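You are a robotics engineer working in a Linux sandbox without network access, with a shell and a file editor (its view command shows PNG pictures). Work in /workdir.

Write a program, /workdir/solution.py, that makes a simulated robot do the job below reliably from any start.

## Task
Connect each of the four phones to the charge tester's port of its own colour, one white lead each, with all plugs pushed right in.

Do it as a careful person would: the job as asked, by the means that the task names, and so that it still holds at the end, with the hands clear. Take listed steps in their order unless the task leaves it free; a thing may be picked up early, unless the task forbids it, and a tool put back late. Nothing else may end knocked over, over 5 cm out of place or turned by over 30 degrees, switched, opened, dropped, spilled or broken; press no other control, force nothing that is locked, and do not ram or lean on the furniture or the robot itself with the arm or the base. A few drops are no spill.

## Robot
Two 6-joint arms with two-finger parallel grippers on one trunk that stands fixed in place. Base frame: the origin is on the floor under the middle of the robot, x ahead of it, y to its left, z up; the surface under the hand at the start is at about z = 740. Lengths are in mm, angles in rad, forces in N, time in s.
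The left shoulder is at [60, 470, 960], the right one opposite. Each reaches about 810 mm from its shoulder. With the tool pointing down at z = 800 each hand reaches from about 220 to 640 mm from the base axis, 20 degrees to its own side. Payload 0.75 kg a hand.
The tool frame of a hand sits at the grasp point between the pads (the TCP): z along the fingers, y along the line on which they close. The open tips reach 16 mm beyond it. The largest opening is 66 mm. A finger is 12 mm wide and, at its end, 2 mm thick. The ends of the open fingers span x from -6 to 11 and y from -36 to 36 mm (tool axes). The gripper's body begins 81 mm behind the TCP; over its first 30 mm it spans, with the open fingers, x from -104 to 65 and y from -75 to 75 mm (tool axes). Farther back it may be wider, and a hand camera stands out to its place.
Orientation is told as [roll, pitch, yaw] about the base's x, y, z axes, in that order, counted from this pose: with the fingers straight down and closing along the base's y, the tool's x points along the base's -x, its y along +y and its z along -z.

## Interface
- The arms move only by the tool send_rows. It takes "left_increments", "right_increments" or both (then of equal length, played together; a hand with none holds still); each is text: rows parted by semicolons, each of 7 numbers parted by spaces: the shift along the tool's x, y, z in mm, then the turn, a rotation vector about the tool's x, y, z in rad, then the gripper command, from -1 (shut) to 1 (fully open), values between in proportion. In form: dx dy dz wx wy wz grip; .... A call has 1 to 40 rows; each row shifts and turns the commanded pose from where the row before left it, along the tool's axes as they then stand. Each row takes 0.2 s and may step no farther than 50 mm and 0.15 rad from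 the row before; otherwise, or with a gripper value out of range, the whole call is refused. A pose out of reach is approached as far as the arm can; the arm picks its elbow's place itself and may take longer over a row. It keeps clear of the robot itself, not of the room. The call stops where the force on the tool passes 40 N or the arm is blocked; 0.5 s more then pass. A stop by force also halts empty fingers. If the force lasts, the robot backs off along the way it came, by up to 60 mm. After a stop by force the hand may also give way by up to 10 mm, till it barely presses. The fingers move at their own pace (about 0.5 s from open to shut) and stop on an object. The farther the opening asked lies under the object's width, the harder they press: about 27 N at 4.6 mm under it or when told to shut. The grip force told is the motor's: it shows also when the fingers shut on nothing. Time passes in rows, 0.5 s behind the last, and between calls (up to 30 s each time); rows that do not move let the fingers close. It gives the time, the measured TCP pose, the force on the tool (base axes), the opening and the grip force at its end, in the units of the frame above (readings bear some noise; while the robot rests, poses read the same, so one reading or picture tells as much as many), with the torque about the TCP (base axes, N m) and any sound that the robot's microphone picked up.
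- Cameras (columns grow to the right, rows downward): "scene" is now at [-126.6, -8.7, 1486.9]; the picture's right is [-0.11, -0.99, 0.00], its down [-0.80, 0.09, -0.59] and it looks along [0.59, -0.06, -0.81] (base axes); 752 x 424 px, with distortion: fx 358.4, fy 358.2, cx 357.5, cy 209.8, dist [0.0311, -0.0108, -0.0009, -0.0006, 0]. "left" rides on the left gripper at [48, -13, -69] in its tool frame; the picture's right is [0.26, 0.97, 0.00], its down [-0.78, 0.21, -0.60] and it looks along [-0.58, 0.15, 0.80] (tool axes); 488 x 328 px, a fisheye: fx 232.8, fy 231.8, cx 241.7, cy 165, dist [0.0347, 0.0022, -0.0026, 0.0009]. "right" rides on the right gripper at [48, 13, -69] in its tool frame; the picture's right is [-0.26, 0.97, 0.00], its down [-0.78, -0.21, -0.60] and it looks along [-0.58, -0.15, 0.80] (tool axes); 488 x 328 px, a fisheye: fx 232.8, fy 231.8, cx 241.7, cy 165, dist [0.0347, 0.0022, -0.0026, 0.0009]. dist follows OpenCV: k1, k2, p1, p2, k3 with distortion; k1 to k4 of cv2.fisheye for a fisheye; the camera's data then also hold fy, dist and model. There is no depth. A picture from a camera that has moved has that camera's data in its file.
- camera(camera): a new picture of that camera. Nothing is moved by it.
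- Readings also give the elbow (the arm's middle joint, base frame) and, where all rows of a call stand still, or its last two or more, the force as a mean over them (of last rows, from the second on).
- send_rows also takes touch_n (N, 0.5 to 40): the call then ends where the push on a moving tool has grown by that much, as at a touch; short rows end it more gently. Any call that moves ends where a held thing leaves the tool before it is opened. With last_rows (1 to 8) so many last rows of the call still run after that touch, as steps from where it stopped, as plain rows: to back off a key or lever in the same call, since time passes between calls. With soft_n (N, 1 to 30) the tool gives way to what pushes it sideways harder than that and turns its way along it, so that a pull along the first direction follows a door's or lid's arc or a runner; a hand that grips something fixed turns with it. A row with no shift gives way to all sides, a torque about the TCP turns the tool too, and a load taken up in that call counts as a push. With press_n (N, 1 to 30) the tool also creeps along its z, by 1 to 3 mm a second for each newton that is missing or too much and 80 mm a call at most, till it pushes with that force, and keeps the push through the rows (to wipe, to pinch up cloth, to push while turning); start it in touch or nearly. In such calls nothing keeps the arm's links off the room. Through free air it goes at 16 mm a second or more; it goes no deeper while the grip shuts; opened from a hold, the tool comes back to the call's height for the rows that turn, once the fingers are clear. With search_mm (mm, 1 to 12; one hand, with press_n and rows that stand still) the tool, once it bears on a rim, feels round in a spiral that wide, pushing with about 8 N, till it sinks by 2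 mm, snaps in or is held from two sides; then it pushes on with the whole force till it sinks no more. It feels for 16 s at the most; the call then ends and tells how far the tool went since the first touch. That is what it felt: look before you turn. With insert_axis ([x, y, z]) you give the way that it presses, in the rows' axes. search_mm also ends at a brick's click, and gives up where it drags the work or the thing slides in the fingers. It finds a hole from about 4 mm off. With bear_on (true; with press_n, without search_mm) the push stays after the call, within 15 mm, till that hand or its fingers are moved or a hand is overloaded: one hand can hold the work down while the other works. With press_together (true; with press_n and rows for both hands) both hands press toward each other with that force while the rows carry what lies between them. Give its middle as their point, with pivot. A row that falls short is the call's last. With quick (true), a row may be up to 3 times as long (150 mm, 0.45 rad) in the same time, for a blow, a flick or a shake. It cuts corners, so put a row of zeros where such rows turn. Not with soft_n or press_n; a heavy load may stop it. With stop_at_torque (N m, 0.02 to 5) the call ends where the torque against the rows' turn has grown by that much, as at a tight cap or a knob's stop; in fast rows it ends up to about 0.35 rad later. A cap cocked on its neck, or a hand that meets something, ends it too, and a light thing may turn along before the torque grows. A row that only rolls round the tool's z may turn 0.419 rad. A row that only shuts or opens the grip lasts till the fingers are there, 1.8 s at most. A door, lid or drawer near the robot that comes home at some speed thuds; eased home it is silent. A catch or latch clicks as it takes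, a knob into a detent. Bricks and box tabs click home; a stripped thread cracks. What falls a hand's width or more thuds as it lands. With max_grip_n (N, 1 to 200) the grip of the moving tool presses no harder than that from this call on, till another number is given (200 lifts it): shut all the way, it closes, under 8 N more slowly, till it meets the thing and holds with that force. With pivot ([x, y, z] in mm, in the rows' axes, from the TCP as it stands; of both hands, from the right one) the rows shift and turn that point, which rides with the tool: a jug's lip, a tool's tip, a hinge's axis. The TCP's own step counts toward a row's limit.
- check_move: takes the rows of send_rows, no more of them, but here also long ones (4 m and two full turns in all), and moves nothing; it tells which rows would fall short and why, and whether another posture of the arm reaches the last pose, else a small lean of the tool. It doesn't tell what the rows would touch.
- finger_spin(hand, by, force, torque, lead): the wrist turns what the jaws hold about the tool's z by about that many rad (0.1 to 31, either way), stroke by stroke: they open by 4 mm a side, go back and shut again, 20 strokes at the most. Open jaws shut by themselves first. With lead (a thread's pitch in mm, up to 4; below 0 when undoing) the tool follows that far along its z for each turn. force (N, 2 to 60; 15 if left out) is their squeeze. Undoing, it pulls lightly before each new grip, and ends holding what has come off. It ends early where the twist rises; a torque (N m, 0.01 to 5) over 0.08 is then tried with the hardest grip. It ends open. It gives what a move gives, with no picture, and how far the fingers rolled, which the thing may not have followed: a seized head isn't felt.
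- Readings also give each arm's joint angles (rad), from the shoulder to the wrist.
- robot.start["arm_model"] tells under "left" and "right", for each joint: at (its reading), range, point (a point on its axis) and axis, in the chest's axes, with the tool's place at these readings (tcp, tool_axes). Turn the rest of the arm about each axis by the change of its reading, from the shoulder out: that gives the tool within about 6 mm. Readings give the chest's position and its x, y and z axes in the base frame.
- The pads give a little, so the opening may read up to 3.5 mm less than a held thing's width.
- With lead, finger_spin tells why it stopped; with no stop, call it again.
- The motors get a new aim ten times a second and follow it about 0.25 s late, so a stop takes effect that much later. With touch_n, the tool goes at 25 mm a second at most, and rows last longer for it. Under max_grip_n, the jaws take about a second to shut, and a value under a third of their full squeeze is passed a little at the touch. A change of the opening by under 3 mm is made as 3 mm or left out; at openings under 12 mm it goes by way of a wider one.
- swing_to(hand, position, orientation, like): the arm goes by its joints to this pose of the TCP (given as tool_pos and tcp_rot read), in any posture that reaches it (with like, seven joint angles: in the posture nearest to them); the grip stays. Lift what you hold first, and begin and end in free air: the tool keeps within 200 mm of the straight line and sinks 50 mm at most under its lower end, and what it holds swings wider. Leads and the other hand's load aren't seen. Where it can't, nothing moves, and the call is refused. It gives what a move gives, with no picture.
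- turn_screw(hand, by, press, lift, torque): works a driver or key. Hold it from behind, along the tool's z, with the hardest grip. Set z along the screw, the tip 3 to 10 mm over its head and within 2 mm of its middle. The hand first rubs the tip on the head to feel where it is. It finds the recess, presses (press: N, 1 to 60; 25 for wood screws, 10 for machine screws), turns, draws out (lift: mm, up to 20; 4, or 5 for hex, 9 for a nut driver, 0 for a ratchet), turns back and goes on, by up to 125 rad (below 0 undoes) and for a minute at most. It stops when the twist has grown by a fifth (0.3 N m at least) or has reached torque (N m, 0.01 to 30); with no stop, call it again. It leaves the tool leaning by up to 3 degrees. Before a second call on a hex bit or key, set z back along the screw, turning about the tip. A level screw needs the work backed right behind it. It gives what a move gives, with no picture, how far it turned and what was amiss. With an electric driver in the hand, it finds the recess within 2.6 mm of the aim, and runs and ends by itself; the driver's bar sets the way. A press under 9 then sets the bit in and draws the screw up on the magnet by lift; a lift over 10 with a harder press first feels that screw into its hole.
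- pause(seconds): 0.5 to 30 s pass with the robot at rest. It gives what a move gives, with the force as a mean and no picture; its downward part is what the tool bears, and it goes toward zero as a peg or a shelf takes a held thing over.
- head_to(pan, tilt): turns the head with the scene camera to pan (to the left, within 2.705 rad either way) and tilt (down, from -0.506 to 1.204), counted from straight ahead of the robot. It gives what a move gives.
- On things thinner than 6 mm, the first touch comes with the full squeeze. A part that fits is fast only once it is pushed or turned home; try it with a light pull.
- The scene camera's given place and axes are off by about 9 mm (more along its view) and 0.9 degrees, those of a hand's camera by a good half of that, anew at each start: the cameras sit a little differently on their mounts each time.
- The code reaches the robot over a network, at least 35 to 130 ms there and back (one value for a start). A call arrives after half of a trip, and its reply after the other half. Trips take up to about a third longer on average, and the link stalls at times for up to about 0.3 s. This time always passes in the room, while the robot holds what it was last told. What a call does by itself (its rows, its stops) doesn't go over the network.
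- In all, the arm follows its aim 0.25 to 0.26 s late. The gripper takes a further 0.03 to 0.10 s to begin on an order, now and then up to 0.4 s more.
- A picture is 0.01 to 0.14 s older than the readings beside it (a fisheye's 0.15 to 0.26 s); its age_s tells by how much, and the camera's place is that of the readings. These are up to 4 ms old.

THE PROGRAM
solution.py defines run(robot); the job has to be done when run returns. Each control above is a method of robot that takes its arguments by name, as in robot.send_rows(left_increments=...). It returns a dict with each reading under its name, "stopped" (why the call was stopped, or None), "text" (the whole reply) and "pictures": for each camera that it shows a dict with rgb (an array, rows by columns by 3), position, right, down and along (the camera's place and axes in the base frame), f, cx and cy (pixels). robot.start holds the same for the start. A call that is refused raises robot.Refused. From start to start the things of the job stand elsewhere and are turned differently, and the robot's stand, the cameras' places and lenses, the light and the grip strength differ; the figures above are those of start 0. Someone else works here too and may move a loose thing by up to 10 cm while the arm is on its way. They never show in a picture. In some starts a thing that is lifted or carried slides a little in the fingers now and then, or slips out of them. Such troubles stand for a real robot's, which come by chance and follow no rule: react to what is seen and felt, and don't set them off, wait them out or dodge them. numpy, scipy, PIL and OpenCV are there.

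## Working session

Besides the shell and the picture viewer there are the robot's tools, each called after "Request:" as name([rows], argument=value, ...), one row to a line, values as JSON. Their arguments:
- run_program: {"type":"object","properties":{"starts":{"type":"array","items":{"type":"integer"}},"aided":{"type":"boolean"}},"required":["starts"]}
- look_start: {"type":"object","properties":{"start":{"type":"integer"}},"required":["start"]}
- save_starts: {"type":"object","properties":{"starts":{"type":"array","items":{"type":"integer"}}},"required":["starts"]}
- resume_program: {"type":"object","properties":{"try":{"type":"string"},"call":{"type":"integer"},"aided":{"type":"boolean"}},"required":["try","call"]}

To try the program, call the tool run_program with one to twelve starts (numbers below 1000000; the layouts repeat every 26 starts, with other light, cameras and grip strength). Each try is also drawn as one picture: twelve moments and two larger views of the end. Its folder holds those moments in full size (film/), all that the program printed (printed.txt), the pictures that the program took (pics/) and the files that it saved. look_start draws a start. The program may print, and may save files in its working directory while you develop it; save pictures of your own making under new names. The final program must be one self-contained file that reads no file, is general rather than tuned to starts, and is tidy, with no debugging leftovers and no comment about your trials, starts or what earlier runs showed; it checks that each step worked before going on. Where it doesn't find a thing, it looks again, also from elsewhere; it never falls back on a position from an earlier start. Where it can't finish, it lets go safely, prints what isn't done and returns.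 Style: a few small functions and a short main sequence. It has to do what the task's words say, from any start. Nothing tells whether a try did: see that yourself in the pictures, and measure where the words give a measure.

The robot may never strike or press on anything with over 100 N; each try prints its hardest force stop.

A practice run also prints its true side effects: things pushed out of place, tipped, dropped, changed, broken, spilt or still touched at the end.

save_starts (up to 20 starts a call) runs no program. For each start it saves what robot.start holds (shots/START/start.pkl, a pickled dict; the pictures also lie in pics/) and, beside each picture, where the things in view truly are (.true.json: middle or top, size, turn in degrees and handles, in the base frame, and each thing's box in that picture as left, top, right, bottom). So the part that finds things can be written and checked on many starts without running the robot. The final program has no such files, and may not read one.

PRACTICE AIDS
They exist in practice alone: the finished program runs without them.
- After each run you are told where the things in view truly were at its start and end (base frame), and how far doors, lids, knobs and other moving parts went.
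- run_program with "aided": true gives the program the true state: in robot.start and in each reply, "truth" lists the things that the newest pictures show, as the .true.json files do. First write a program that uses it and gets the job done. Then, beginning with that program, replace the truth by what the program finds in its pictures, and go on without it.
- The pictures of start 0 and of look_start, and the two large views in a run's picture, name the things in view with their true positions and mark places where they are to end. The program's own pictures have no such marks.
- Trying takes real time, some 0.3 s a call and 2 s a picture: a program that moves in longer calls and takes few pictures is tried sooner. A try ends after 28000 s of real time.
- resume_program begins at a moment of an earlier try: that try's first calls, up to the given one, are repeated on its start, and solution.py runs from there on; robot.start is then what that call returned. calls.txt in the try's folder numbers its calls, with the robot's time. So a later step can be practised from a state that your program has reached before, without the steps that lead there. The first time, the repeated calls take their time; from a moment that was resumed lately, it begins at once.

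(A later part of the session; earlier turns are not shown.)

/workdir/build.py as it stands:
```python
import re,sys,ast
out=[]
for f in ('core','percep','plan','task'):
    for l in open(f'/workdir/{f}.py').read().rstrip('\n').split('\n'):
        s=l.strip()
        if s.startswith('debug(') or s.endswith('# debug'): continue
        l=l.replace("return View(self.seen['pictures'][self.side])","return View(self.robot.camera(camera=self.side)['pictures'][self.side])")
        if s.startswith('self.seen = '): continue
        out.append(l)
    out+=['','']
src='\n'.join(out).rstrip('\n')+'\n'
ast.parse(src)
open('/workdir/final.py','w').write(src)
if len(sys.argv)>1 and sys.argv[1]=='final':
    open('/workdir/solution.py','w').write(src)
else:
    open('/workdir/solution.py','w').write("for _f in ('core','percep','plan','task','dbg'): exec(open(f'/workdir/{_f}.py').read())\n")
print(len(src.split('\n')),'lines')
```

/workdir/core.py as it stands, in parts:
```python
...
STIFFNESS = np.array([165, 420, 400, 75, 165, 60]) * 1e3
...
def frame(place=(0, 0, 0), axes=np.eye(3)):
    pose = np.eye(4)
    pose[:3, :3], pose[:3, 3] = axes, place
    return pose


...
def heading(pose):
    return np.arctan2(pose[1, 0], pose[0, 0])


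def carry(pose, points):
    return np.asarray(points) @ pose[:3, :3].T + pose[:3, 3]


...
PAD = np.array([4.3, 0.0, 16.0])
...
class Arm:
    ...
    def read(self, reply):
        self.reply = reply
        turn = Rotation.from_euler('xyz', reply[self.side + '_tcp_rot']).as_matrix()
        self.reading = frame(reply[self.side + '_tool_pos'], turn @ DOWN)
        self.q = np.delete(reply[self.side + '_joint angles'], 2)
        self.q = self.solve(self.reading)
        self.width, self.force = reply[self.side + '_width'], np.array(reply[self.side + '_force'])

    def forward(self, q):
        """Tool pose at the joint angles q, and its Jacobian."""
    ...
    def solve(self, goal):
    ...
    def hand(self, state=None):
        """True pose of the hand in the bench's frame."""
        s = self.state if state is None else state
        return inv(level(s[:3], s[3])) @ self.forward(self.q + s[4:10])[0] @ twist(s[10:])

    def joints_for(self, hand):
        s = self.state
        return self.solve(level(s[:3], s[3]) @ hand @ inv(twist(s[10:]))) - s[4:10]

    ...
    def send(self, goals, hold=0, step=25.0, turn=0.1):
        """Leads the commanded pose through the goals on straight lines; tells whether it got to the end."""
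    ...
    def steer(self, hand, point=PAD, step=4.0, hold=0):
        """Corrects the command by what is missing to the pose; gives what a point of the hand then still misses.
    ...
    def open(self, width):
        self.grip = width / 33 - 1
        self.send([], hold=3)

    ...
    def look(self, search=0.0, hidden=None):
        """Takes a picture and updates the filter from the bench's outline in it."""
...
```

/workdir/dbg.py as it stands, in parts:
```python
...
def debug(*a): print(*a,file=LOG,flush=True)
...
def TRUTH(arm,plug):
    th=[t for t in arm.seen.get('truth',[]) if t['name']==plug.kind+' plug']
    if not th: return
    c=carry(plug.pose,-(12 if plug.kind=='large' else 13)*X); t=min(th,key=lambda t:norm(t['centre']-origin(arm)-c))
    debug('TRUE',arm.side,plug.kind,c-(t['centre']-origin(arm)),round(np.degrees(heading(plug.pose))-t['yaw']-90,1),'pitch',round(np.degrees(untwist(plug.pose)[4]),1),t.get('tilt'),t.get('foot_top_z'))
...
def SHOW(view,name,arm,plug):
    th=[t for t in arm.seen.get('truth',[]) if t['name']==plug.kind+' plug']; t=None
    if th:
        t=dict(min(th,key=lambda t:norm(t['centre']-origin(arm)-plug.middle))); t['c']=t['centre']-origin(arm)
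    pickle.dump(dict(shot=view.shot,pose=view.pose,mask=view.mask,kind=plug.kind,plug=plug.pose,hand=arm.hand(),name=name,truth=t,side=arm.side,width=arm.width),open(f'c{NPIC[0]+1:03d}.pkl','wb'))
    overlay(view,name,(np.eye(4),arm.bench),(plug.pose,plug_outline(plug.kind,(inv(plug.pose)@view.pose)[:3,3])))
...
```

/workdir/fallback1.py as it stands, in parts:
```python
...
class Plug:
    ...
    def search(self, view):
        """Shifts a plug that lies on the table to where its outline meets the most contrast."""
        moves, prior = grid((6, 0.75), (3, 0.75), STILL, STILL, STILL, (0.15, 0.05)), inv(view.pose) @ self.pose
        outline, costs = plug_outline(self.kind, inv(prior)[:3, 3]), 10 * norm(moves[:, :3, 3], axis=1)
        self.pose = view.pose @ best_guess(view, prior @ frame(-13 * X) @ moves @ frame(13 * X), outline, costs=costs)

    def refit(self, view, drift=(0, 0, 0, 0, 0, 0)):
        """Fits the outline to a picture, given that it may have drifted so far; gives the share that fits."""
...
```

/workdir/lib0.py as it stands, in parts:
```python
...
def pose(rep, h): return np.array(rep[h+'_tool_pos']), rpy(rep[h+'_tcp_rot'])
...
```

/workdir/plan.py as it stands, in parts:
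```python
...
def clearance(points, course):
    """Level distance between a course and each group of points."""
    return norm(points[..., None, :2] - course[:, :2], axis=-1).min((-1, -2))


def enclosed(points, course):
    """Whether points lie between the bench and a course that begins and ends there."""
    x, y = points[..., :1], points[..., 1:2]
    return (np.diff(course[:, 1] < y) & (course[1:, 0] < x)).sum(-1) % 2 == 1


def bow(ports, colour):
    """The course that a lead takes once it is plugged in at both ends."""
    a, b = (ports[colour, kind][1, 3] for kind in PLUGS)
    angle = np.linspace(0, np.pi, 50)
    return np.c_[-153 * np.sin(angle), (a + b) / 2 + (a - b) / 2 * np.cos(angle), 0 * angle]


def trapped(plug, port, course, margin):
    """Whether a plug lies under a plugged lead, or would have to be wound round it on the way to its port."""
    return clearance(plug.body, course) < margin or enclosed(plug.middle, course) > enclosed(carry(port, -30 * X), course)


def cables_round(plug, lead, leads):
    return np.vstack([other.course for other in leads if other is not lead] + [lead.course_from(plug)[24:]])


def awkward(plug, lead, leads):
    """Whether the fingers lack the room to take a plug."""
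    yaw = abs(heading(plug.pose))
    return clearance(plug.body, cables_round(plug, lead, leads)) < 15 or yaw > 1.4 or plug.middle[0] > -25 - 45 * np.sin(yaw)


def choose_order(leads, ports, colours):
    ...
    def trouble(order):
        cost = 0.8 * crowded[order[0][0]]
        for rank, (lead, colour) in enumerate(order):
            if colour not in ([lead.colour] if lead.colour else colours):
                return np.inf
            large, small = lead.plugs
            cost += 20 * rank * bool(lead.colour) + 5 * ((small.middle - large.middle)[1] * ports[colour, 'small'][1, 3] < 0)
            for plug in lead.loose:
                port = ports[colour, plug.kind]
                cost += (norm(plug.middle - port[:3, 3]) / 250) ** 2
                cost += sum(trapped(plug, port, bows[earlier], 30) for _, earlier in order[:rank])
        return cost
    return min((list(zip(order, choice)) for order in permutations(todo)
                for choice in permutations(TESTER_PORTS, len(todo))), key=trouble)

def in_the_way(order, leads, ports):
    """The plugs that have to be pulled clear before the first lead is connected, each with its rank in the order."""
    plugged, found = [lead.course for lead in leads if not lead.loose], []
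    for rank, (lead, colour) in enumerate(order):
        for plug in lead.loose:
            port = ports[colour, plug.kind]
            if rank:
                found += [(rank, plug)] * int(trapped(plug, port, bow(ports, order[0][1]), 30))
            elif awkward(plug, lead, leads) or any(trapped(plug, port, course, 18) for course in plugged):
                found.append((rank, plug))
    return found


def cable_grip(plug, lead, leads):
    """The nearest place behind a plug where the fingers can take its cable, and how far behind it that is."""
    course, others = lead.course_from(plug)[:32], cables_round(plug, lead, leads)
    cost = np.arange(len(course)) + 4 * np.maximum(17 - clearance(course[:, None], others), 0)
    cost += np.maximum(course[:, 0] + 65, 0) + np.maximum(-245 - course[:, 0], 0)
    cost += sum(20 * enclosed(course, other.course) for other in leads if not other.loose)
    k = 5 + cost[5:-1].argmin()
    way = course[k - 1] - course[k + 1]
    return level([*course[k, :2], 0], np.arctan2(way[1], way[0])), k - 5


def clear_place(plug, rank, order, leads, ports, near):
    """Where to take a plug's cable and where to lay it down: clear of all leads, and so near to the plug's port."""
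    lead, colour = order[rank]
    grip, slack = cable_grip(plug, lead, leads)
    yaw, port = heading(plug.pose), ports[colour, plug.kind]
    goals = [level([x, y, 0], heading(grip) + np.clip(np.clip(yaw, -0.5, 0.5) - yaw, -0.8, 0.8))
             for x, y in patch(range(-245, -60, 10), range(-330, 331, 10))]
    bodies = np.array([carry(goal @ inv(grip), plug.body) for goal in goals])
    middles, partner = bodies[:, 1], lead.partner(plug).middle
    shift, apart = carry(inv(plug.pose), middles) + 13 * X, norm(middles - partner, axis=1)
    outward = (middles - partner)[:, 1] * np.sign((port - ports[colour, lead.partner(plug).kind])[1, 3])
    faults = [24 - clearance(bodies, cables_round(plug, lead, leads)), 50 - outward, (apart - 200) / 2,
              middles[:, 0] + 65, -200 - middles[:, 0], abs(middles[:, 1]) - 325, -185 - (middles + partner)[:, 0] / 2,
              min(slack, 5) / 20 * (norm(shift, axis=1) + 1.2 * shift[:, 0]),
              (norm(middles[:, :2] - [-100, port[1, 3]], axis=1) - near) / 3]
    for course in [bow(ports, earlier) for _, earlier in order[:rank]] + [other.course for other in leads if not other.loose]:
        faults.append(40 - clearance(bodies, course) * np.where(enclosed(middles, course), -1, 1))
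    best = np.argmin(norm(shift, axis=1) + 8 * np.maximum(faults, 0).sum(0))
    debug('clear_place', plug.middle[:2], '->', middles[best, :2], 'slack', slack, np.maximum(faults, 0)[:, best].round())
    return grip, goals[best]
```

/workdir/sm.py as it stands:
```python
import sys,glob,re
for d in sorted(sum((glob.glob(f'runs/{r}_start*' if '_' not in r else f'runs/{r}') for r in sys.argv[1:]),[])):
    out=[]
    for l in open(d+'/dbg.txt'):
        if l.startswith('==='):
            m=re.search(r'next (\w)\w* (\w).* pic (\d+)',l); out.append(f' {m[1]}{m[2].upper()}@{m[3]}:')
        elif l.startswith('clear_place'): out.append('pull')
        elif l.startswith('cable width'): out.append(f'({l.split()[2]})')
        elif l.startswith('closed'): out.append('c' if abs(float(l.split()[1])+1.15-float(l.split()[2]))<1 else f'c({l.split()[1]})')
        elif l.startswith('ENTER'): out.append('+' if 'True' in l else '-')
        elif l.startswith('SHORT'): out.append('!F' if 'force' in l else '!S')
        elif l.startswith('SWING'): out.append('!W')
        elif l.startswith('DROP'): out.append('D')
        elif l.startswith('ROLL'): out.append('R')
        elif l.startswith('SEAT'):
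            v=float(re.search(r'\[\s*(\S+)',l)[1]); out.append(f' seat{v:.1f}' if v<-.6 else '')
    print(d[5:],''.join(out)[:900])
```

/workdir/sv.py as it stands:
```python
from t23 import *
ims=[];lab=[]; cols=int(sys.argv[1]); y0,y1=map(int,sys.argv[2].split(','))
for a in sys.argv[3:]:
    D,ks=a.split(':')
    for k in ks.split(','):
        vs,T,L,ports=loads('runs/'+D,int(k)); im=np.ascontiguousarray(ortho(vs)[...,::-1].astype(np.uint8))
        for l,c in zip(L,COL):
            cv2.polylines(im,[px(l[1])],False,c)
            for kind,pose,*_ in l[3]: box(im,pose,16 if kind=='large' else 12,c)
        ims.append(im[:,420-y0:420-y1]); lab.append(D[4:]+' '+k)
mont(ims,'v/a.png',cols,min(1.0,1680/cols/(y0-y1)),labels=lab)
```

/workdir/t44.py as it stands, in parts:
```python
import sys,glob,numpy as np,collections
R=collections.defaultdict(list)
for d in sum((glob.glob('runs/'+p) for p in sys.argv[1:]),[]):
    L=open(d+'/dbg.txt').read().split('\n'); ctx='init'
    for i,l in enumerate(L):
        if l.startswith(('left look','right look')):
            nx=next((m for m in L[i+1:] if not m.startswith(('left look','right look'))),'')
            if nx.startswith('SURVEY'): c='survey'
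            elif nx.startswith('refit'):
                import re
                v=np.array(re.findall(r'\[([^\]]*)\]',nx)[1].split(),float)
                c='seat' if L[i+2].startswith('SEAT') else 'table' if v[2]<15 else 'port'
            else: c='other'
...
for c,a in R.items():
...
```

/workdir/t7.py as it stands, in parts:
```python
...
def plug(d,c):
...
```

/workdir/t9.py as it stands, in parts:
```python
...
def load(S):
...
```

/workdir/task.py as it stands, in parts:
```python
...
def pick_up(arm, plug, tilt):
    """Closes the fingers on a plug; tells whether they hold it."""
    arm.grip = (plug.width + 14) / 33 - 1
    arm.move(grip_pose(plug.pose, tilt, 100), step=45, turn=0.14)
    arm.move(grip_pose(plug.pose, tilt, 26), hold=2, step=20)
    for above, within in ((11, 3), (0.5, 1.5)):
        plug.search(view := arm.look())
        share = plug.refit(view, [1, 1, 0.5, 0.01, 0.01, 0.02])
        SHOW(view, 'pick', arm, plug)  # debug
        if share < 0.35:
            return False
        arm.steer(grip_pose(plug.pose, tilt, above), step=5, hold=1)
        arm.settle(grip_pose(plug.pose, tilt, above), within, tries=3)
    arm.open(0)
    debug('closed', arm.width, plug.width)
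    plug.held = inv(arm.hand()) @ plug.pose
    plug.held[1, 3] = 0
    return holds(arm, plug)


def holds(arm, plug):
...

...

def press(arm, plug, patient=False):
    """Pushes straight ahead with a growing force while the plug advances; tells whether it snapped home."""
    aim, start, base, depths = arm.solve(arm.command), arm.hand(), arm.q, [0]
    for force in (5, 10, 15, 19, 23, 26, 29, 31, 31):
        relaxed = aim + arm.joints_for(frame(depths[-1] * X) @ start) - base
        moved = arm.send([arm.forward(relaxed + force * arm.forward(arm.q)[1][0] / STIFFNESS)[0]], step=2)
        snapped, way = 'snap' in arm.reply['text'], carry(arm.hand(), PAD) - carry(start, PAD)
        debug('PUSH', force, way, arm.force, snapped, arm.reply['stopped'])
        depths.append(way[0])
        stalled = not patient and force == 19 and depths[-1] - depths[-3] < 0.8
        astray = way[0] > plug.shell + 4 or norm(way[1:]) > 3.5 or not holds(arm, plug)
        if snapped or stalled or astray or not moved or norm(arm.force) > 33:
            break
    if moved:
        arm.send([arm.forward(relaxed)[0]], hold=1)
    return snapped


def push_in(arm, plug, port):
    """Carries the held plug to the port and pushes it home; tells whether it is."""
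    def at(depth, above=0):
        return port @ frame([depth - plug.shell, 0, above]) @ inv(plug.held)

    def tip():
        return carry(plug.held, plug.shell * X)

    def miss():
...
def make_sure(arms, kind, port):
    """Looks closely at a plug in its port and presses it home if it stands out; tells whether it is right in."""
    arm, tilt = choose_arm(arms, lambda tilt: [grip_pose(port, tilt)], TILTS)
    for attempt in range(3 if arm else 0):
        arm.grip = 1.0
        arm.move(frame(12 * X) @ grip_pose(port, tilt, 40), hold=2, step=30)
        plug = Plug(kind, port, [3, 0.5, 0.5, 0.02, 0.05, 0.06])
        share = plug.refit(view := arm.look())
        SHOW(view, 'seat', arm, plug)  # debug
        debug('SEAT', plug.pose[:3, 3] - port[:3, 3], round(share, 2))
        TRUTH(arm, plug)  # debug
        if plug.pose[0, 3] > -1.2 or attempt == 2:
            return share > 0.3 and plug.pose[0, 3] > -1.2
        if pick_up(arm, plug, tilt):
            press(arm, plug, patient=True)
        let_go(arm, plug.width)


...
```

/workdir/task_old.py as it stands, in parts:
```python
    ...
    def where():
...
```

```bash
cd /workdir && python - <<'E'
def sub(f,a,b):
    s=open(f).read(); assert s.count(a)==1,(f,a,s.count(a)); open(f,'w').write(s.replace(a,b))
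sub('task.py','''    """Looks closely at a plug in its port and presses it home if it stands out; tells whether it is right in."""''','''    """Looks closely at a plug in its port, and straightens and presses it if it stands out; tells whether it is in."""''')
sub('task.py','''        share = plug.refit(view := arm.look())
        SHOW(view, 'seat', arm, plug)  # debug
        debug('SEAT', plug.pose[:3, 3] - port[:3, 3], round(share, 2))
        TRUTH(arm, plug)  # debug
        if plug.pose[0, 3] > -1.2 or attempt == 2:
            return share > 0.3 and plug.pose[0, 3] > -1.2
        if pick_up(arm, plug, tilt):
            press(arm, plug, patient=True)
''','''        plug.search(view := arm.look())
        share = plug.refit(view)
        SHOW(view, 'seat', arm, plug)  # debug
        debug('SEAT', plug.pose[:3, 3] - port[:3, 3], round(share, 2), round(np.degrees(heading(plug.pose)), 1))
        TRUTH(arm, plug)  # debug
        home = share > 0.3 and plug.pose[0, 3] > (-1.0 if attempt else -0.45) and abs(heading(plug.pose)) < 0.08
        if home or attempt == 2:
            return home
        if pick_up(arm, plug, tilt):
            for _ in range(2):
                arm.steer(port @ frame(plug.pose[0, 3] * X) @ inv(plug.held), step=2)
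            press(arm, plug, patient=True)
''')
sub('plan.py','''def cables_round(plug''','''def plugged(leads):
    return [lead.course for lead in leads if not lead.loose]


def cables_round(plug''')
sub('plan.py','''    plugged, found = [lead.course for lead in leads if not lead.loose], []
''','''    coming, found = bow(ports, order[0][1]), []
''')
sub('plan.py','''            port = ports[colour, plug.kind]
            if rank:
                found += [(rank, plug)] * int(trapped(plug, port, bow(ports, order[0][1]), 30))
            elif awkward(plug, lead, leads) or any(trapped(plug, port, course, 18) for course in plugged):
                found.append((rank, plug))
''','''            port, hard = ports[colour, plug.kind], awkward(plug, lead, leads)
            if rank:
                blocks = trapped(plug, port, coming, 30) or hard and enclosed(plug.middle, coming)
            else:
                blocks = hard or any(trapped(plug, port, course, 18) for course in plugged(leads))
            if blocks:
                found.append((rank, plug))
''')
sub('plan.py','def cable_grip(plug, lead, leads):','def cable_grip(plug, port, lead, leads):')
sub('plan.py','''    cost += sum(20 * enclosed(course, other.course) for other in leads if not other.loose)
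''','''    cost += sum(60 * (enclosed(course, other) > enclosed(carry(port, -30 * X), other)) for other in plugged(leads))
''')
sub('plan.py','''    grip, slack = cable_grip(plug, lead, leads)
    yaw, port = heading(plug.pose), ports[colour, plug.kind]
''','''    yaw, port = heading(plug.pose), ports[colour, plug.kind]
    grip, slack = cable_grip(plug, port, lead, leads)
''')
sub('plan.py','''    for course in [bow(ports, earlier) for _, earlier in order[:rank]] + [other.course for other in leads if not other.loose]:
        faults.append(40 - clearance(bodies, course) * np.where(enclosed(middles, course), -1, 1))
''','''    fences = [(course, enclosed(grip[:3, 3], course)) for course in plugged(leads)]
    for course, inside in fences + [(bow(ports, earlier), False) for _, earlier in order[:rank]]:
        faults.append(40 - clearance(bodies, course) * np.where(enclosed(middles, course) == inside, 1, -1))
''')
s=open('dbg.py').read()
s+='''
_run=run
def run(robot):
    if 'arm_model' not in robot.start or len(robot.start.get('pictures',{}))<3:
        st=dict(robot.start); st.setdefault('arm_model',pickle.load(open('/workdir/shots/0/start.pkl','rb'))['arm_model'])
        st['pictures']={c:robot.camera(camera=c)['pictures'][c] for c in ('left','right')}
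        robot.start=st
    _run(robot)
'''
open('dbg.py','w').write(s)
E
python build.py; ls runs/022_start1006/*.txt; grep -n "" runs/022_start1006/calls.txt | head -3
```

```text
1058 lines
runs/022_start1006/calls.txt
runs/022_start1006/dbg.txt
runs/022_start1006/printed.txt
1:1 0.8 s send_rows
2:2 2.0 s send_rows
3:3 2.8 s send_rows
```

```bash
cd /workdir && ls runs | awk -F_start '{if ($1+0>=14) printf "%s:%s(%d) ", $1,$2,$2%26}'
```

```text
014:1(1) 014:11(11) 014:14(14) 014:3(3) 014:6(6) 014:9(9) 015:0(0) 015:11(11) 015:14(14) 015:2(2) 015:3(3) 015:9(9) 016:27(1) 016:30(4) 016:33(7) 016:36(10) 017:30(4) 018:30(4) 019:30(4) 020:2(2) 020:30(4) 020:31(5) 020:38(12) 020:39(13) 020:41(15) 022:1001(13) 022:1004(16) 022:1006(18) 022:1009(21) 022:38(12) 026:3000(10) 026:3001(11) 
```

Request:
resume_program(try="022_start1006", call=880, aided=true)

```text
start 1006: the program ran to its end; ended at 1188 s after 144 calls; force stops 2, the hardest at 40 N; side effects: none; picture: runs/027_start1006/film.png
truly, at the start (base frame, mm): charging lead middle [365.0, 342.0, 742.0]; small plug middle [475.0, 357.0, 744.0], turned -109.0 degrees; large plug middle [444.0, 262.0, 744.0], turned -109.0 degrees; charging lead middle [374.0, 198.0, 742.0]; small plug middle [484.0, 186.0, 744.0], turned -123.0 degrees; large plug middle [430.0, 102.0, 744.0], turned -123.0 degrees; charging lead middle [371.0, -36.0, 742.0]; small plug middle [471.0, -85.0, 744.0], turned -89.0 degrees; large plug middle [471.0, 15.0, 744.0], turned -89.0 degrees; charging lead middle [353.0, -174.0, 742.0]; small plug middle [426.0, -257.0, 744.0], turned -112.0 degrees; large plug middle [464.0, -165.0, 744.0], turned -112.0 degrees; yellow phone middle [596.0, -78.0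, 769.0], turned -90.0 degrees; blue phone middle [596.0, -170.0, 769.0], turned -90.0 degrees; coin motor middle [376.0, -317.0, 753.0], turned -90.0 degrees; green phone middle [596.0, 228.0, 769.0], turned -90.0 degrees
truly, at the end (base frame, mm): charging lead middle [423.0, 236.0, 755.0]; small plug middle [515.0, 320.0, 769.0], turned -90.0 degrees; large plug middle [516.0, 144.0, 772.0], turned -90.0 degrees; charging lead middle [423.0, 139.0, 756.0]; small plug middle [515.0, 228.0, 769.0], turned -90.0 degrees; large plug middle [516.0, 52.0, 773.0], turned -91.0 degrees; charging lead middle [423.0, 10.0, 756.0]; small plug middle [515.0, -78.0, 769.0], turned -90.0 degrees; large plug middle [516.0, 98.0, 772.0], turned -90.0 degrees; charging lead middle [423.0, -83.0, 756.0]; small plug middle [515.0, -170.0, 769.0], turned -90.0 degrees; large plug middle [516.0, 6.0, 773.0], turned -90.0 degrees; coin motor middle [376.0, -317.0, 753.0], turned -90.0 degrees; grilled earpiece middle [376.0, -359.0, 753.0], turned -90.0 degrees; headphone module middle [376.0, -401.0, 753.0], turned -90.0 degrees; square camera middle [376.0, -443.0, 754.0], turned -90.0 degrees
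All four phones are connected.
```

```bash
cd /workdir && grep -vE "look|^refit|^grip" runs/027_start1006/dbg.txt | cut -c1-170
```

```text
bench 1.65 0.71 603 [0.43 0.33 0.17 0.3 ] {'red': 245, 'yellow': -153, 'green': 153, 'blue': -245} [540.13  70.93 740.37   0.     0.01  -0.  ]
calibrate 1.0
calibrate 1.0
SURVEY 0 8 [('red', 5, 5, []), ('yellow', 1, 1, []), ('green', 1, 1, []), ('blue', 1, 1, [])]
SEAT [ 0.39 -0.26 -0.07] 0.78 -0.4
TRUE right small [ 0.4  -0.16  0.12] -0.4 pitch 0.8 90 [764.0, 773.0]
SEAT [ 0.22 -0.18 -0.07] 0.77 -0.2
TRUE right small [ 0.22 -0.15 -0.03] -0.2 pitch 0.2 90 [765.0, 773.0]
SEAT [-0.83  0.01  0.12] 0.77 -1.0
TRUE left large [ 0.17  0.23 -0.06] -0.0 pitch -0.9 91 [766.0, 777.0]
steer [ 1.55 -0.92  2.13] [-0.21  0.07 -0.12] [ -5.  24. -23.  16.  -5. -16.] [ -3.  48.  -8.  -4. -32.  14.] [-2.4  3.4  2.1]
steer [ 1.8  -2.2   2.78] [-0.63 -0.34 -0.02] [ -6.  23. -29.  15. -11. -14.] [ -2.  20. -12.  -0. -10.   4.] [-6.6  7.9  1.6]
steer [-0.19 -0.18  0.94] [-0.04 -0.18 -0.05] [ -5.  21. -26.  12. -11. -10.] [-1.  0. -7.  0. -4.  2.] [-5.2  7.5  1.8]
closed 15.1 16
steer [-0.12  0.   -0.03] [-0.44  0.11  0.52] [ -5.  19. -24.  13. -10.  -7.] [-1.  3. -8.  8.  7. 11.] [-10.1  11.7   2.9]
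steer [-0.11  0.11 -0.02] [-0.18  0.05  0.16] [ -6.  19. -23.  14. -10.  -4.] [-0.  0. -1.  3.  1.  9.] [-1.7  1.4  5.6]
PUSH 5 [ 0.06 -0.15 -0.04] [-10.7   5.3   5. ] False None
PUSH 10 [ 0.56 -0.36  0.06] [-18.4  10.    3.7] False None
PUSH 15 [ 0.85 -0.33  0.04] [-21.    7.7   3.7] False None
PUSH 19 [ 1.05 -0.34 -0.06] [-24.2   6.2   5.1] False None
PUSH 23 [ 1.15 -0.34 -0.16] [-30.7  10.1   4.4] False None
PUSH 26 [ 1.25 -0.43 -0.15] [-28.1   3.9   6.4] False None
PUSH 29 [ 1.36 -0.42 -0.25] [-35.5  11.1   6.2] False None
SEAT [0.09 0.05 0.08] 0.75 -0.0
TRUE left large [ 0.1   0.06 -0.28] -0.0 pitch 3.1 87 [767.0, 778.0]
SEAT [-0.6   0.43  0.19] 0.8 -1.2
TRUE left large [ 0.41 -0.32  0.59] -0.2 pitch 1.9 89 [767.0, 777.0]
steer [ 2.89 -1.73  3.5 ] [-0.64 -0.17  0.35] [ -7.  26. -33.  15.   2. -12.] [ -3.  51. -18.  -2. -23.   9.] [-5.7  6.6  2.1]
steer [-1.04 -0.3   1.08] [-0.01 -0.11 -0.21] [ -5.  21. -25.  12.  -2. -11.] [ -3.   1. -14.   6.   2.  -0.] [-5.2  4.7  0.7]
steer [-3.39  1.58 -4.82] [ 0.57  0.49 -0.21] [ -3.  23. -15.  13.  -2. -13.] [  0.  11.  14.  -7. -27.   6.] [ 1.  -1.6  2.3]
steer [-1.23 -0.83 -0.12] [ 0.09  0.09 -0.13] [ -1.  23. -16.  14.   1. -14.] [ 2.  2. 10.  0.  0. -2.] [ 1.7 -1.4  1.6]
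closed 15.1 16
steer [-0.02 -0.28 -0.09] [ 0.26 -0.43 -0.13] [  2.  24. -14.  -1.  -1.  -5.] [ 16.   6.   1. -58.   3.  64.] [-1.3  2.   2.5]
steer [-0.03 -0.34  0.16] [-0.35  0.2   0.22] [  0.  23. -14.   6.  -3.  -5.] [  3.   0.   2. -12.  -2.   7.] [-4.3  4.3  3. ]
PUSH 5 [ 0.13 -0.11 -0.06] [-7.5  2.6  4.6] False None
PUSH 10 [ 0.03  0.08 -0.06] [-12.9   3.3   3.6] False None
PUSH 15 [ 0.43 -0.07 -0.14] [-17.2   1.7   4.4] False None
PUSH 19 [ 0.73 -0.57 -0.34] [-17.1   0.    5.8] False None
PUSH 23 [ 0.82 -0.7  -0.44] [-20.3  -1.1   5.1] False None
PUSH 26 [ 0.93 -0.67 -0.44] [-28.8   4.2   5.1] False None
PUSH 29 [ 1.03 -0.78 -0.44] [-28.3   2.6   4.2] False None
PUSH 31 [ 1.12 -0.95 -0.42] [-26.3  -1.4   5.4] False None
PUSH 31 [ 1.12 -0.95 -0.52] [-27.6  -1.2   6.7] False None
SEAT [-0.08  0.39  0.12] 0.8 -1.5
TRUE left large [-0.07  0.7  -0.43] -0.5 pitch 2.2 87 [767.0, 778.0]
SEAT [ 0.14  0.38 -0.02] 0.58 -0.1
TRUE left large [0.14 0.41 0.08] -0.1 pitch 0.5 90 [767.0, 777.0]
SEAT [-2.53  0.98 -0.14] 0.73 -11.4
TRUE left large [-0.29  0.36  0.14] 0.6 pitch 1.3 91 [767.0, 777.0]
steer [ 2.5  -1.57  2.99] [-0.21 -0.27 -0.38] [ -5.  26. -22.   5.   2.  -8.] [ -5.  53.  -5.   0. -34.  -3.] [-2.5  0.8  1.9]
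steer [-0.08 -1.57  1.94] [-0.29 -0.03 -0.19] [ -4.  23. -24.  11.   3. -14.] [ -1.   0. -10.   3.   3. -10.] [-6.6  3.8  0.8]
steer [ 0.18 -0.47 -0.21] [-0.32 -0.34  0.13] [ -4.  20. -16.   9. -10.  -8.] [ -0.  15.   2.   3. -23.  -5.] [-3.8  3.   2. ]
closed 15.1 16
steer [ 0.5   0.3  -0.11] [0.72 0.1  0.39] [ -1.  27. -31.  -0.  12.   2.] [ 26.  31. -63. -65.  82. 266.] [-6.7  5.9  0.9]
steer [ 0.51  0.41 -0.15] [-0.14 -0.08 -0.22] [ -3.  26. -27.   1.   6.  -4.] [  3.   8. -15. -10.  19.  12.] [-8.2  5.   2.3]
PUSH 5 [0.43 0.05 0.12] [-12.8   4.4   2.4] False None
PUSH 10 [1.23 0.02 0.01] [-15.2   5.8   2.7] False None
PUSH 15 [ 2.99  0.51 -0.25] [-19.6   3.7   1.6] False None
PUSH 19 [ 3.25  0.29 -0.28] [-22.7   2.    4. ] False None
PUSH 23 [ 3.35  0.2  -0.28] [-26.5   3.4   5.6] False None
PUSH 26 [ 3.84 -0.19 -0.18] [-28.7   2.7   3.5] False None
PUSH 29 [ 5.58 -0.1   0.34] [-31.7   3.5   2.2] False None
PUSH 31 [ 8.21 -0.07  0.06] [-29.8   1.9   1.2] False None
SHORT ['stopped in row 2 (left hand): the force on the tool passed its limit at 40 N (the readings are from after the stop); the commanded pose is now the measured one']
PUSH 31 [8.64 0.14 0.28] [-2.7  2.6  4.6] False stopped in row 2 (left hand): the force on the tool passed its limit at 40 N (the readings are from after the stop); the c
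SEAT [ 0.14  0.15 -0.36] 0.88 -0.1
TRUE left large [ 0.14  0.17 -0.25] -0.1 pitch 0.5 90 [767.0, 777.0]
SEAT [ 0.51  0.52 -0.1 ] 0.78 0.2
TRUE left small [ 0.51  0.47 -0.1 ] 0.2 pitch -0.0 90 [765.0, 773.0]
SEAT [ 0.25  0.38 -0.07] 0.77 0.4
TRUE left small [0.26 0.28 0.19] 0.4 pitch 1.2 90 [765.0, 773.0]
```

```bash
cd /workdir && cat > t46.py <<'E'
import sys,glob,re,numpy as np
np.set_printoptions(precision=2,suppress=True,linewidth=160)
V=lambda l:[np.array(x.split(),float) for x in re.findall(r'\[([-\d\. e+]*)\]',l)]
R=[]
for d in sum((glob.glob('runs/'+p) for p in sys.argv[1:]),[]):
    L=open(d+'/dbg.txt').read().split('\n'); E={}; P=[]; seen=set()
    for i,l in enumerate(L):
        if l.startswith('==='): P=[]
        if l.startswith('refit'): y=min([69,23,-23,-69,245,153,-153,-245],key=lambda y:abs(y-V(l)[1][1]))
        if l.startswith('PUSH'): P.append((int(l.split()[1]),V(l)[0][0]))
        if l.startswith('ENTER') and 'True' in l: v=V(l); E[y]=(P[-1][0],P[-1][1]-(P[-2][1] if len(P)>1 else 0),v[2][0],v[3][0])
        if l.startswith('SEAT') and y in E and y not in seen: seen.add(y); R.append((y,*E[y],V(l)[0][0]))
R=np.array(R)
for nm,S in (('large',R[abs(R[:,0])<100]),('small',R[abs(R[:,0])>100])):
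    print(nm,len(S),'force,jump,depth,fx,seat'); print(np.percentile(S[:,1:],[0,10,50,90,100],axis=0)); print('corr',np.corrcoef(S[:,1:].T)[-1]); print(S[S[:,-1]<-.3])
    print({y:S[S[:,0]==y,-1].mean().round(2) for y in set(S[:,0])})
E
python t46.py '022_start38' '022_start100[146]' '020_start[0-24-9]*' '020_start3[0-79]' '016_start27' '016_start3[36]'
```

```text
large 48 force,jump,depth,fx,seat
[[19.    1.72  8.55 -8.1  -0.99]
 [19.    2.64  9.3  -5.31 -0.44]
 [19.    4.13  9.86 -0.2   0.05]
 [23.    4.63 10.76  3.86  0.24]
 [26.    4.86 11.18  6.2   0.79]]
corr [ 0.2  -0.03  0.34 -0.22  1.  ]
[[ 69.    19.     4.23   9.65   1.6   -0.54]
 [-69.    19.     3.82   9.48   1.6   -0.42]
 [-23.    19.     3.91   9.56   3.8   -0.48]
 [-69.    19.     3.51   9.02   0.1   -0.69]
 [-23.    19.     3.88   8.97   0.7   -0.48]
 [ 23.    19.     3.37   8.78  -2.6   -0.99]
 [ 23.    19.     4.45   9.79  -3.8   -0.34]]
{np.float64(-23.0): np.float64(-0.03), np.float64(-69.0): np.float64(-0.04), np.float64(69.0): np.float64(0.09), np.float64(23.0): np.float64(-0.07)}
small 48 force,jump,depth,fx,seat
[[15.    2.96  6.43 -8.9  -0.53]
 [19.    3.29  7.17 -5.13 -0.14]
 [19.    3.57  7.8  -1.85  0.26]
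 [23.    4.01  8.16  1.43  0.46]
 [26.    4.18 11.83  4.3   0.62]]
corr [-0.17 -0.02  0.3  -0.05  1.  ]
[[-153.     19.      3.84    7.18   -4.1    -0.45]
 [ 153.     23.      2.96    7.79   -0.2    -0.53]]
{np.float64(153.0): np.float64(0.28), np.float64(-245.0): np.float64(0.31), np.float64(245.0): np.float64(0.08), np.float64(-153.0): np.float64(0.12)}
```

```bash
cd /workdir && python - <<'E'
import re
s=open('task.py').read()
a=s.index('def press('); b=s.index('def push_in(')
s=s[:a]+'''def press(arm, plug, inside=False):
    """Pushes straight ahead with a growing force while the plug advances; tells whether it snapped home."""
    def push(force):
        relaxed = aim + arm.joints_for(frame(ways[-1] * X) @ start) - base
        moved = arm.send([arm.forward(relaxed + force * arm.forward(arm.q)[1][0] / STIFFNESS)[0]], step=2)
        ways.append(carry(arm.hand(), PAD) - carry(start, PAD))
        debug('PUSH', force, ways[-1], arm.force, 'snap' in arm.reply['text'], arm.reply['stopped'])
        return moved

    aim, start, base, ways = arm.solve(arm.command), arm.hand(), arm.q, [np.zeros(3)]
    for force in (5, 10, 15, 19, 23) + (() if inside else (26, 29, 31, 31)):
        moved = push(force)
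        snapped = 'snap' in arm.reply['text']
        stalled = not inside and force == 19 and (ways[-1] - ways[-3])[0] < 0.8
        astray = ways[-1][0] > plug.shell + 4 or norm(ways[-1][1:]) > 3.5 or not holds(arm, plug)
        if snapped or stalled or astray or not moved or norm(arm.force) > 33:
            break
    if moved and (not snapped or push(17)):
        push(-4)
    return snapped


'''+s[b:]
s=s.replace('press(arm, plug, patient=True)','press(arm, plug, inside=True)')
open('task.py','w').write(s)
E
sed -i 's/if l.startswith(.PUSH.): P.append/if l.startswith("PUSH") and l.split()[1] not in ("17","-4"): P.append/' t46.py; python build.py
```

```text
1062 lines
```

Request:
run_program(starts=[1009,18,17,19,20,22], aided=true)

```text
start 1009: the program ran to its end; ended at 937 s after 792 calls; force stops 0; side effects: none; picture: runs/028_start1009/film.png
truly, at the start (base frame, mm): charging lead middle [288.0, 229.0, 742.0]; small plug middle [397.0, 208.0, 744.0], turned -128.0 degrees; large plug middle [337.0, 128.0, 744.0], turned -128.0 degrees; charging lead middle [286.0, 12.0, 742.0]; small plug middle [391.0, 47.0, 744.0], turned -98.0 degrees; large plug middle [378.0, -52.0, 744.0], turned -98.0 degrees; charging lead middle [248.0, -48.0, 743.0]; small plug middle [350.0, -92.0, 744.0], turned -87.0 degrees; large plug middle [346.0, 8.0, 744.0], turned -86.0 degrees; charging lead middle [299.0, -200.0, 742.0]; small plug middle [390.0, -264.0, 744.0], turned -98.0 degrees; large plug middle [405.0, -165.0, 744.0], turned -98.0 degrees; yellow phone middle [546.0, -128.0, 769.0], turned -90.0 degrees; blue phone middle [546.0, -220.0, 769.0], turned -90.0 degrees; coin motor middle [326.0, -367.0, 753.0], turned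 -90.0 degrees; green phone middle [546.0, 178.0, 769.0], turned -90.0 degrees
truly, at the end (base frame, mm): charging lead middle [373.0, 182.0, 755.0]; small plug middle [465.0, 270.0, 769.0], turned -90.0 degrees; large plug middle [466.0, 94.0, 772.0], turned -90.0 degrees; charging lead middle [373.0, 89.0, 755.0]; small plug middle [465.0, 178.0, 769.0], turned -90.0 degrees; large plug middle [466.0, 2.0, 772.0], turned -90.0 degrees; charging lead middle [373.0, -39.0, 754.0]; small plug middle [465.0, -128.0, 769.0], turned -90.0 degrees; large plug middle [466.0, 48.0, 771.0], turned -90.0 degrees; charging lead middle [373.0, -133.0, 755.0]; small plug middle [465.0, -220.0, 769.0], turned -90.0 degrees; large plug middle [466.0, -44.0, 772.0], turned -90.0 degrees; coin motor middle [326.0, -367.0, 753.0], turned -90.0 degrees; grilled earpiece middle [326.0, -409.0, 753.0], turned -90.0 degrees; phone main board middle [408.0, -385.0, 753.0], turned -90.0 degrees; headphone module middle [326.0, -451.0, 753.0], turned -90.0 degrees
All four phones are connected.

start 18: the program ran to its end; ended at 556 s after 489 calls; force stops 0; side effects: none; picture: runs/028_start18/film.png
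truly, at the start (base frame, mm): charging lead middle [365.0, 342.0, 742.0]; small plug middle [475.0, 357.0, 744.0], turned -109.0 degrees; large plug middle [444.0, 262.0, 744.0], turned -109.0 degrees; charging lead middle [374.0, 198.0, 742.0]; small plug middle [484.0, 186.0, 744.0], turned -123.0 degrees; large plug middle [431.0, 102.0, 744.0], turned -123.0 degrees; charging lead middle [371.0, -36.0, 742.0]; small plug middle [471.0, -85.0, 744.0], turned -89.0 degrees; large plug middle [471.0, 15.0, 744.0], turned -89.0 degrees; charging lead middle [353.0, -175.0, 742.0]; small plug middle [426.0, -257.0, 744.0], turned -112.0 degrees; large plug middle [464.0, -165.0, 744.0], turned -112.0 degrees; green phone middle [596.0, 228.0, 769.0], turned -90.0 degrees; red phone middle [596.0, 320.0, 769.0], turned -90.0 degrees; yellow phone middle [596.0, -78.0, 769.0], turned -90.0 degrees; blue phone middle [596.0, -170.0, 769.0], turned -90.0 degrees
truly, at the end (base frame, mm): charging lead middle [423.0, 232.0, 755.0]; small plug middle [515.0, 320.0, 769.0], turned -90.0 degrees; large plug middle [516.0, 144.0, 772.0], turned -90.0 degrees; charging lead middle [423.0, 141.0, 755.0]; small plug middle [515.0, 228.0, 769.0], turned -90.0 degrees; large plug middle [516.0, 52.0, 772.0], turned -90.0 degrees; charging lead middle [423.0, 9.0, 755.0]; small plug middle [515.0, -78.0, 769.0], turned -90.0 degrees; large plug middle [516.0, 98.0, 772.0], turned -90.0 degrees; charging lead middle [423.0, -83.0, 755.0]; small plug middle [515.0, -170.0, 769.0], turned -90.0 degrees; large plug middle [516.0, 6.0, 772.0], turned -90.0 degrees; coin motor middle [376.0, -317.0, 753.0], turned -90.0 degrees; grilled earpiece middle [376.0, -359.0, 753.0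], turned -90.0 degrees; headphone module middle [376.0, -401.0, 753.0], turned -90.0 degrees; square camera middle [376.0, -443.0, 754.0], turned -90.0 degrees
All four phones are connected.

start 17: the program ran to its end; ended at 656 s after 578 calls; force stops 0; side effects: none; picture: runs/028_start17/film.png
truly, at the start (base frame, mm): charging lead middle [380.0, 226.0, 742.0]; small plug middle [487.0, 257.0, 744.0], turned -100.0 degrees; large plug middle [470.0, 159.0, 744.0], turned -100.0 degrees; charging lead middle [323.0, -49.0, 743.0]; small plug middle [416.0, 11.0, 744.0], turned -84.0 degrees; large plug middle [427.0, -88.0, 744.0], turned -84.0 degrees; charging lead middle [381.0, -83.0, 742.0]; small plug middle [479.0, -135.0, 744.0], turned -92.0 degrees; large plug middle [482.0, -35.0, 744.0], turned -91.0 degrees; charging lead middle [309.0, -234.0, 742.0]; small plug middle [409.0, -283.0, 744.0], turned -89.0 degrees; large plug middle [409.0, -183.0, 744.0], turned -89.0 degrees; coin motor middle [376.0, -417.0, 753.0], turned -90.0 degrees; yellow phone middle [596.0, -178.0, 769.0], turned -90.0 degrees; green phone middle [596.0, 128.0, 769.0], turned -90.0 degrees; grilled earpiece middle [376.0, -459.0, 753.0], turned -90.0 degrees
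truly, at the end (base frame, mm): charging lead middle [423.0, 133.0, 755.0]; small plug middle [515.0, 220.0, 769.0], turned -90.0 degrees; large plug middle [516.0, 44.0, 772.0], turned -90.0 degrees; charging lead middle [423.0, 39.0, 756.0]; small plug middle [515.0, 128.0, 769.0], turned -90.0 degrees; large plug middle [516.0, -48.0, 772.0], turned -90.0 degrees; charging lead middle [423.0, -89.0, 754.0]; small plug middle [515.0, -178.0, 769.0], turned -90.0 degrees; large plug middle [516.0, -2.0, 772.0], turned -90.0 degrees; charging lead middle [423.0, -183.0, 756.0]; small plug middle [515.0, -271.0, 769.0], turned -90.0 degrees; large plug middle [516.0, -94.0, 773.0], turned -90.0 degrees; coin motor middle [376.0, -417.0, 753.0], turned -90.0 degrees; grilled earpiece middle [376.0, -459.0, 753.0], turned -90.0 degrees; phone main board middle [458.0, -435.0, 753.0], turned -90.0 degrees; headphone module middle [376.0, -501.0, 753.0], turned -90.0 degrees
All four phones are connected.

start 19: the program ran to its end; ended at 595 s after 516 calls; force stops 0; side effects: none; picture: runs/028_start19/film.png
truly, at the start (base frame, mm): charging lead middle [346.0, 245.0, 742.0]; small plug middle [439.0, 305.0, 744.0], turned -84.0 degrees; large plug middle [451.0, 206.0, 744.0], turned -84.0 degrees; charging lead middle [295.0, 25.0, 742.0]; small plug middle [405.0, 35.0, 744.0], turned -111.0 degrees; large plug middle [370.0, -58.0, 744.0], turned -111.0 degrees; charging lead middle [373.0, -98.0, 743.0]; small plug middle [477.0, -131.0, 744.0], turned -80.0 degrees; large plug middle [460.0, -32.0, 744.0], turned -80.0 degrees; charging lead middle [347.0, -283.0, 742.0]; small plug middle [457.0, -299.0, 744.0], turned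 -72.0 degrees; large plug middle [427.0, -204.0, 744.0], turned -72.0 degrees; green phone middle [596.0, 178.0, 769.0], turned -90.0 degrees; red phone middle [596.0, 270.0, 769.0], turned -90.0 degrees; yellow phone middle [596.0, -128.0, 769.0], turned -90.0 degrees
truly, at the end (base frame, mm): charging lead middle [423.0, 182.0, 755.0]; small plug middle [515.0, 270.0, 769.0], turned -90.0 degrees; large plug middle [516.0, 94.0, 773.0], turned -90.0 degrees; charging lead middle [423.0, 89.0, 755.0]; small plug middle [515.0, 178.0, 769.0], turned -90.0 degrees; large plug middle [516.0, 2.0, 772.0], turned -90.0 degrees; charging lead middle [425.0, -38.0, 756.0]; small plug middle [515.0, -128.0, 769.0], turned -90.0 degrees; large plug middle [516.0, 48.0, 772.0], turned -90.0 degrees; charging lead middle [423.0, -133.0, 755.0]; small plug middle [515.0, -220.0, 769.0], turned -90.0 degrees; large plug middle [516.0, -44.0, 772.0], turned -90.0 degrees; coin motor middle [376.0, -367.0, 753.0], turned -90.0 degrees; grilled earpiece middle [376.0, -409.0, 753.0], turned -90.0 degrees; headphone module middle [376.0, -451.0, 753.0], turned -90.0 degrees; phone main board middle [458.0, -385.0, 753.0], turned -90.0 degrees
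All four phones are connected.

start 20: the program ran to its end; ended at 605 s after 517 calls; force stops 0; side effects: none; picture: runs/028_start20/film.png
truly, at the start (base frame, mm): charging lead middle [301.0, 143.0, 742.0]; small plug middle [385.0, 216.0, 744.0], turned -77.0 degrees; large plug middle [410.0, 119.0, 744.0], turned -77.0 degrees; charging lead middle [361.0, 139.0, 743.0]; small plug middle [471.0, 166.0, 744.0], turned -104.0 degrees; large plug middle [445.0, 68.0, 744.0], turned -99.0 degrees; charging lead middle [379.0, -41.0, 743.0]; small plug middle [479.0, -70.0, 744.0], turned -85.0 degrees; large plug middle [472.0, 29.0, 744.0], turned -85.0 degrees; charging lead middle [279.0, -121.0, 742.0]; small plug middle [373.0, -180.0, 744.0], turned -96.0 degrees; large plug middle [384.0, -81.0, 744.0], turned -96.0 degrees; green phone middle [596.0, 178.0, 769.0], turned -90.0 degrees; red phone middle [596.0, 270.0, 769.0], turned -90.0 degrees; coin motor middle [376.0, -367.0, 753.0], turned -90.0 degrees; yellow phone middle [596.0, -128.0, 769.0], turned -90.0 degrees
truly, at the end (base frame, mm): charging lead middle [425.0, 167.0, 756.0]; small plug middle [515.0, 269.0, 769.0], turned -89.0 degrees; large plug middle [516.0, 94.0, 772.0], turned -90.0 degrees; charging lead middle [428.0, 110.0, 757.0]; small plug middle [515.0, 178.0, 769.0], turned -90.0 degrees; large plug middle [516.0, 2.0, 772.0], turned -91.0 degrees; charging lead middle [425.0, -49.0, 754.0]; small plug middle [515.0, -128.0, 769.0], turned -90.0 degrees; large plug middle [516.0, 48.0, 772.0], turned -90.0 degrees; charging lead middle [423.0, -132.0, 756.0]; small plug middle [515.0, -220.0, 769.0], turned -90.0 degrees; large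 plug middle [516.0, -44.0, 773.0], turned -90.0 degrees; coin motor middle [376.0, -367.0, 753.0], turned -90.0 degrees; grilled earpiece middle [376.0, -409.0, 753.0], turned -90.0 degrees; headphone module middle [376.0, -451.0, 753.0], turned -90.0 degrees; phone main board middle [458.0, -385.0, 753.0], turned -90.0 degrees
All four phones are connected.

start 22: the program ran to its end; ended at 916 s after 777 calls; force stops 0; side effects: none; picture: runs/028_start22/film.png
truly, at the start (base frame, mm): charging lead middle [259.0, 56.0, 741.0]; small plug middle [339.0, 133.0, 744.0], turned -73.0 degrees; large plug middle [369.0, 38.0, 745.0], turned -74.0 degrees; charging lead middle [348.0, -30.0, 742.0]; small plug middle [459.0, -22.0, 744.0], turned -113.0 degrees; large plug middle [421.0, -115.0, 744.0], turned -112.0 degrees; charging lead middle [325.0, -113.0, 743.0]; small plug middle [429.0, -164.0, 744.0], turned -88.0 degrees; large plug middle [419.0, -61.0, 744.0], turned -94.0 degrees; charging lead middle [362.0, -359.0, 742.0]; small plug middle [425.0, -451.0, 744.0], turned -119.0 degrees; large plug middle [474.0, -364.0, 744.0], turned -119.0 degrees; green phone middle [596.0, 28.0, 769.0], turned -90.0 degrees; red phone middle [596.0, 120.0, 769.0], turned -90.0 degrees; blue phone middle [596.0, -370.0, 769.0], turned -90.0 degrees; yellow phone middle [596.0, -278.0, 769.0], turned -90.0 degrees
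truly, at the end (base frame, mm): charging lead middle [423.0, 32.0, 756.0]; small plug middle [515.0, 120.0, 769.0], turned -90.0 degrees; large plug middle [516.0, -56.0, 773.0], turned -90.0 degrees; charging lead middle [423.0, -61.0, 754.0]; small plug middle [515.0, 29.0, 769.0], turned -90.0 degrees; large plug middle [516.0, -148.0, 772.0], turned -90.0 degrees; charging lead middle [423.0, -190.0, 756.0]; small plug middle [515.0, -278.0, 769.0], turned -90.0 degrees; large plug middle [516.0, -102.0, 772.0], turned -90.0 degrees; charging lead middle [423.0, -283.0, 755.0]; small plug middle [515.0, -370.0, 769.0], turned -90.0 degrees; large plug middle [516.0, -194.0, 772.0], turned -90.0 degrees; coin motor middle [376.0, -517.0, 753.0], turned -90.0 degrees; grilled earpiece middle [376.0, -559.0, 753.0], turned -90.0 degrees; phone main board middle [458.0, -535.0, 753.0], turned -90.0 degrees; clamp knob middle [568.0, 420.0, 750.0], turned -90.0 degrees
All four phones are connected.
```

```bash
cd /workdir; python sm.py 028; python t46.py '028_*'; python t44.py '028_*'; python sv.py 3 400,-400 028_start20:0,3,6,9,11,12
```

```text
028_start1009  yL@1:pull(2.4) yL@3:cD yL@6:cD yS@9:pull(2.4) yS@11:c+ yL@16:c+ rL@21:c+ rS@26:cD rS@29:cD rS@32:pull(2.4) rS@34:cD rS@37:cD rS@40:pull(2.4) rS@42:c+ gL@47:c+ gS@52:c+ bS@57:c+ bL@62:c+c
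028_start17  yL@1:pull(2.3) rS@3:c+ rL@8:c+ yL@13:pull(2.5) yL@15:pull(2.7) yL@17:pull(2.5) yL@19:pull(2.7) yL@21:c+ yS@26:c+ gL@31:c+ gS@36:c+ bS@41:c+ bL@46:c+!S
028_start18  rS@1:pull(2.3) rS@3:c+ rL@8:c+ gS@13:c+ gL@18:c+ yS@23:c+ yL@28:c+ bS@33:c+ bL@38:pull(2.0) bL@40:c+
028_start19  rS@1:c+ rL@6:c+ gL@11:pull(2.3) gL@13:c+ gS@18:c+ yS@23:pull(1.7) bS@25:c+ bL@30:c+ yL@35:pull(2.6) yL@37:c+ yS@42:c+
028_start20  rL@1:c+ rS@6:c+ yL@11:pull(1.5) yL@13:pull(1.9) yS@15:c+ yL@20:c+ bL@25:c+ bS@30:c+ gS@35:pull(2.2) gS@37:c+ gL@42:c+
028_start22  bS@1:c+ bL@6:pull(2.6) bL@8:c+ gL@13:c+ gS@18:c+ yL@23:c+ yS@28:c+ rS@33:c+ rL@38:pull(2.6) rL@40:pull(1.9) rL@42:pull(2.2) rL@44:pull(2.2) rL@46:pull(2.2) rL@48:pull(2.6) rL@50:pull(2.2) rL@52:pull(2.6) rL@54:pull(2.6) rL@56:pull(2.2) rL@58:pull(2.2) rL@60:c+
large 24 force,jump,depth,fx,seat
[[19.    2.26  8.34 -8.5  -0.54]
 [19.    2.52  9.06 -6.9  -0.19]
 [23.    3.77  9.61 -3.2   0.04]
 [26.    4.39 10.5   0.79  0.24]
 [26.    4.91 10.88  2.8   2.01]]
corr [0.21 0.02 0.22 0.03 1.  ]
[[23.   23.    4.    9.   -3.5  -0.54]]
{np.float64(-23.0): np.float64(0.36), np.float64(-69.0): np.float64(0.01), np.float64(69.0): np.float64(-0.01), np.float64(23.0): np.float64(-0.0)}
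small 24 force,jump,depth,fx,seat
[[19.    2.4   7.13 -9.7  -0.12]
 [19.    3.16  7.16 -7.4   0.06]
 [19.    3.69  7.65 -5.3   0.29]
 [23.    4.07  8.4  -2.05  0.46]
 [23.    4.21 11.31 -1.1   0.54]]
corr [0.1  0.02 0.1  0.12 1.  ]
[]
{np.float64(153.0): np.float64(0.34), np.float64(-245.0): np.float64(0.33), np.float64(245.0): np.float64(0.23), np.float64(-153.0): np.float64(0.2)}
other 53 share [0.44 0.5  0.65 0.67 0.74 0.83] count [ 41.  49.  52.  55.  91. 146.] rejected 0.019
survey 587 share [0.   0.51 0.59 0.68 0.76 0.82] count [  0.  10.  80.  98. 117. 174.] rejected 0.032
table 162 share [0.   0.   0.22 0.42 0.58 0.71] count [ 0.  0.  8. 13. 36. 58.] rejected 0.216
port 98 share [0.41 0.43 0.45 0.51 0.59 0.67] count [ 45.  49.  54.  59.  76. 115.] rejected 0.071
seat 49 share [0.34 0.44 0.51 0.57 0.61 0.66] count [113. 118. 130. 141. 166. 218.] rejected 0.041Traceback (most recent call last):
  File "/workdir/sv.py", line 6, in <module>
    vs,T,L,ports=loads('runs/'+D,int(k)); im=np.ascontiguousarray(ortho(vs)[...,::-1].astype(np.uint8))
                 ~~~~~^^^^^^^^^^^^^^^^^^
  File "/workdir/t16.py", line 3, in loads
    out,T,done,ports=pickle.load(open(f'{D}/survey{k:02d}.pkl','rb')); vs=[]
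                                 ~~~~^^^^^^^^^^^^^^^^^^^^^^^^^^^^^^^
FileNotFoundError: [Errno 2] No such file or directory: 'runs/028_start20/survey12.pkl'
```

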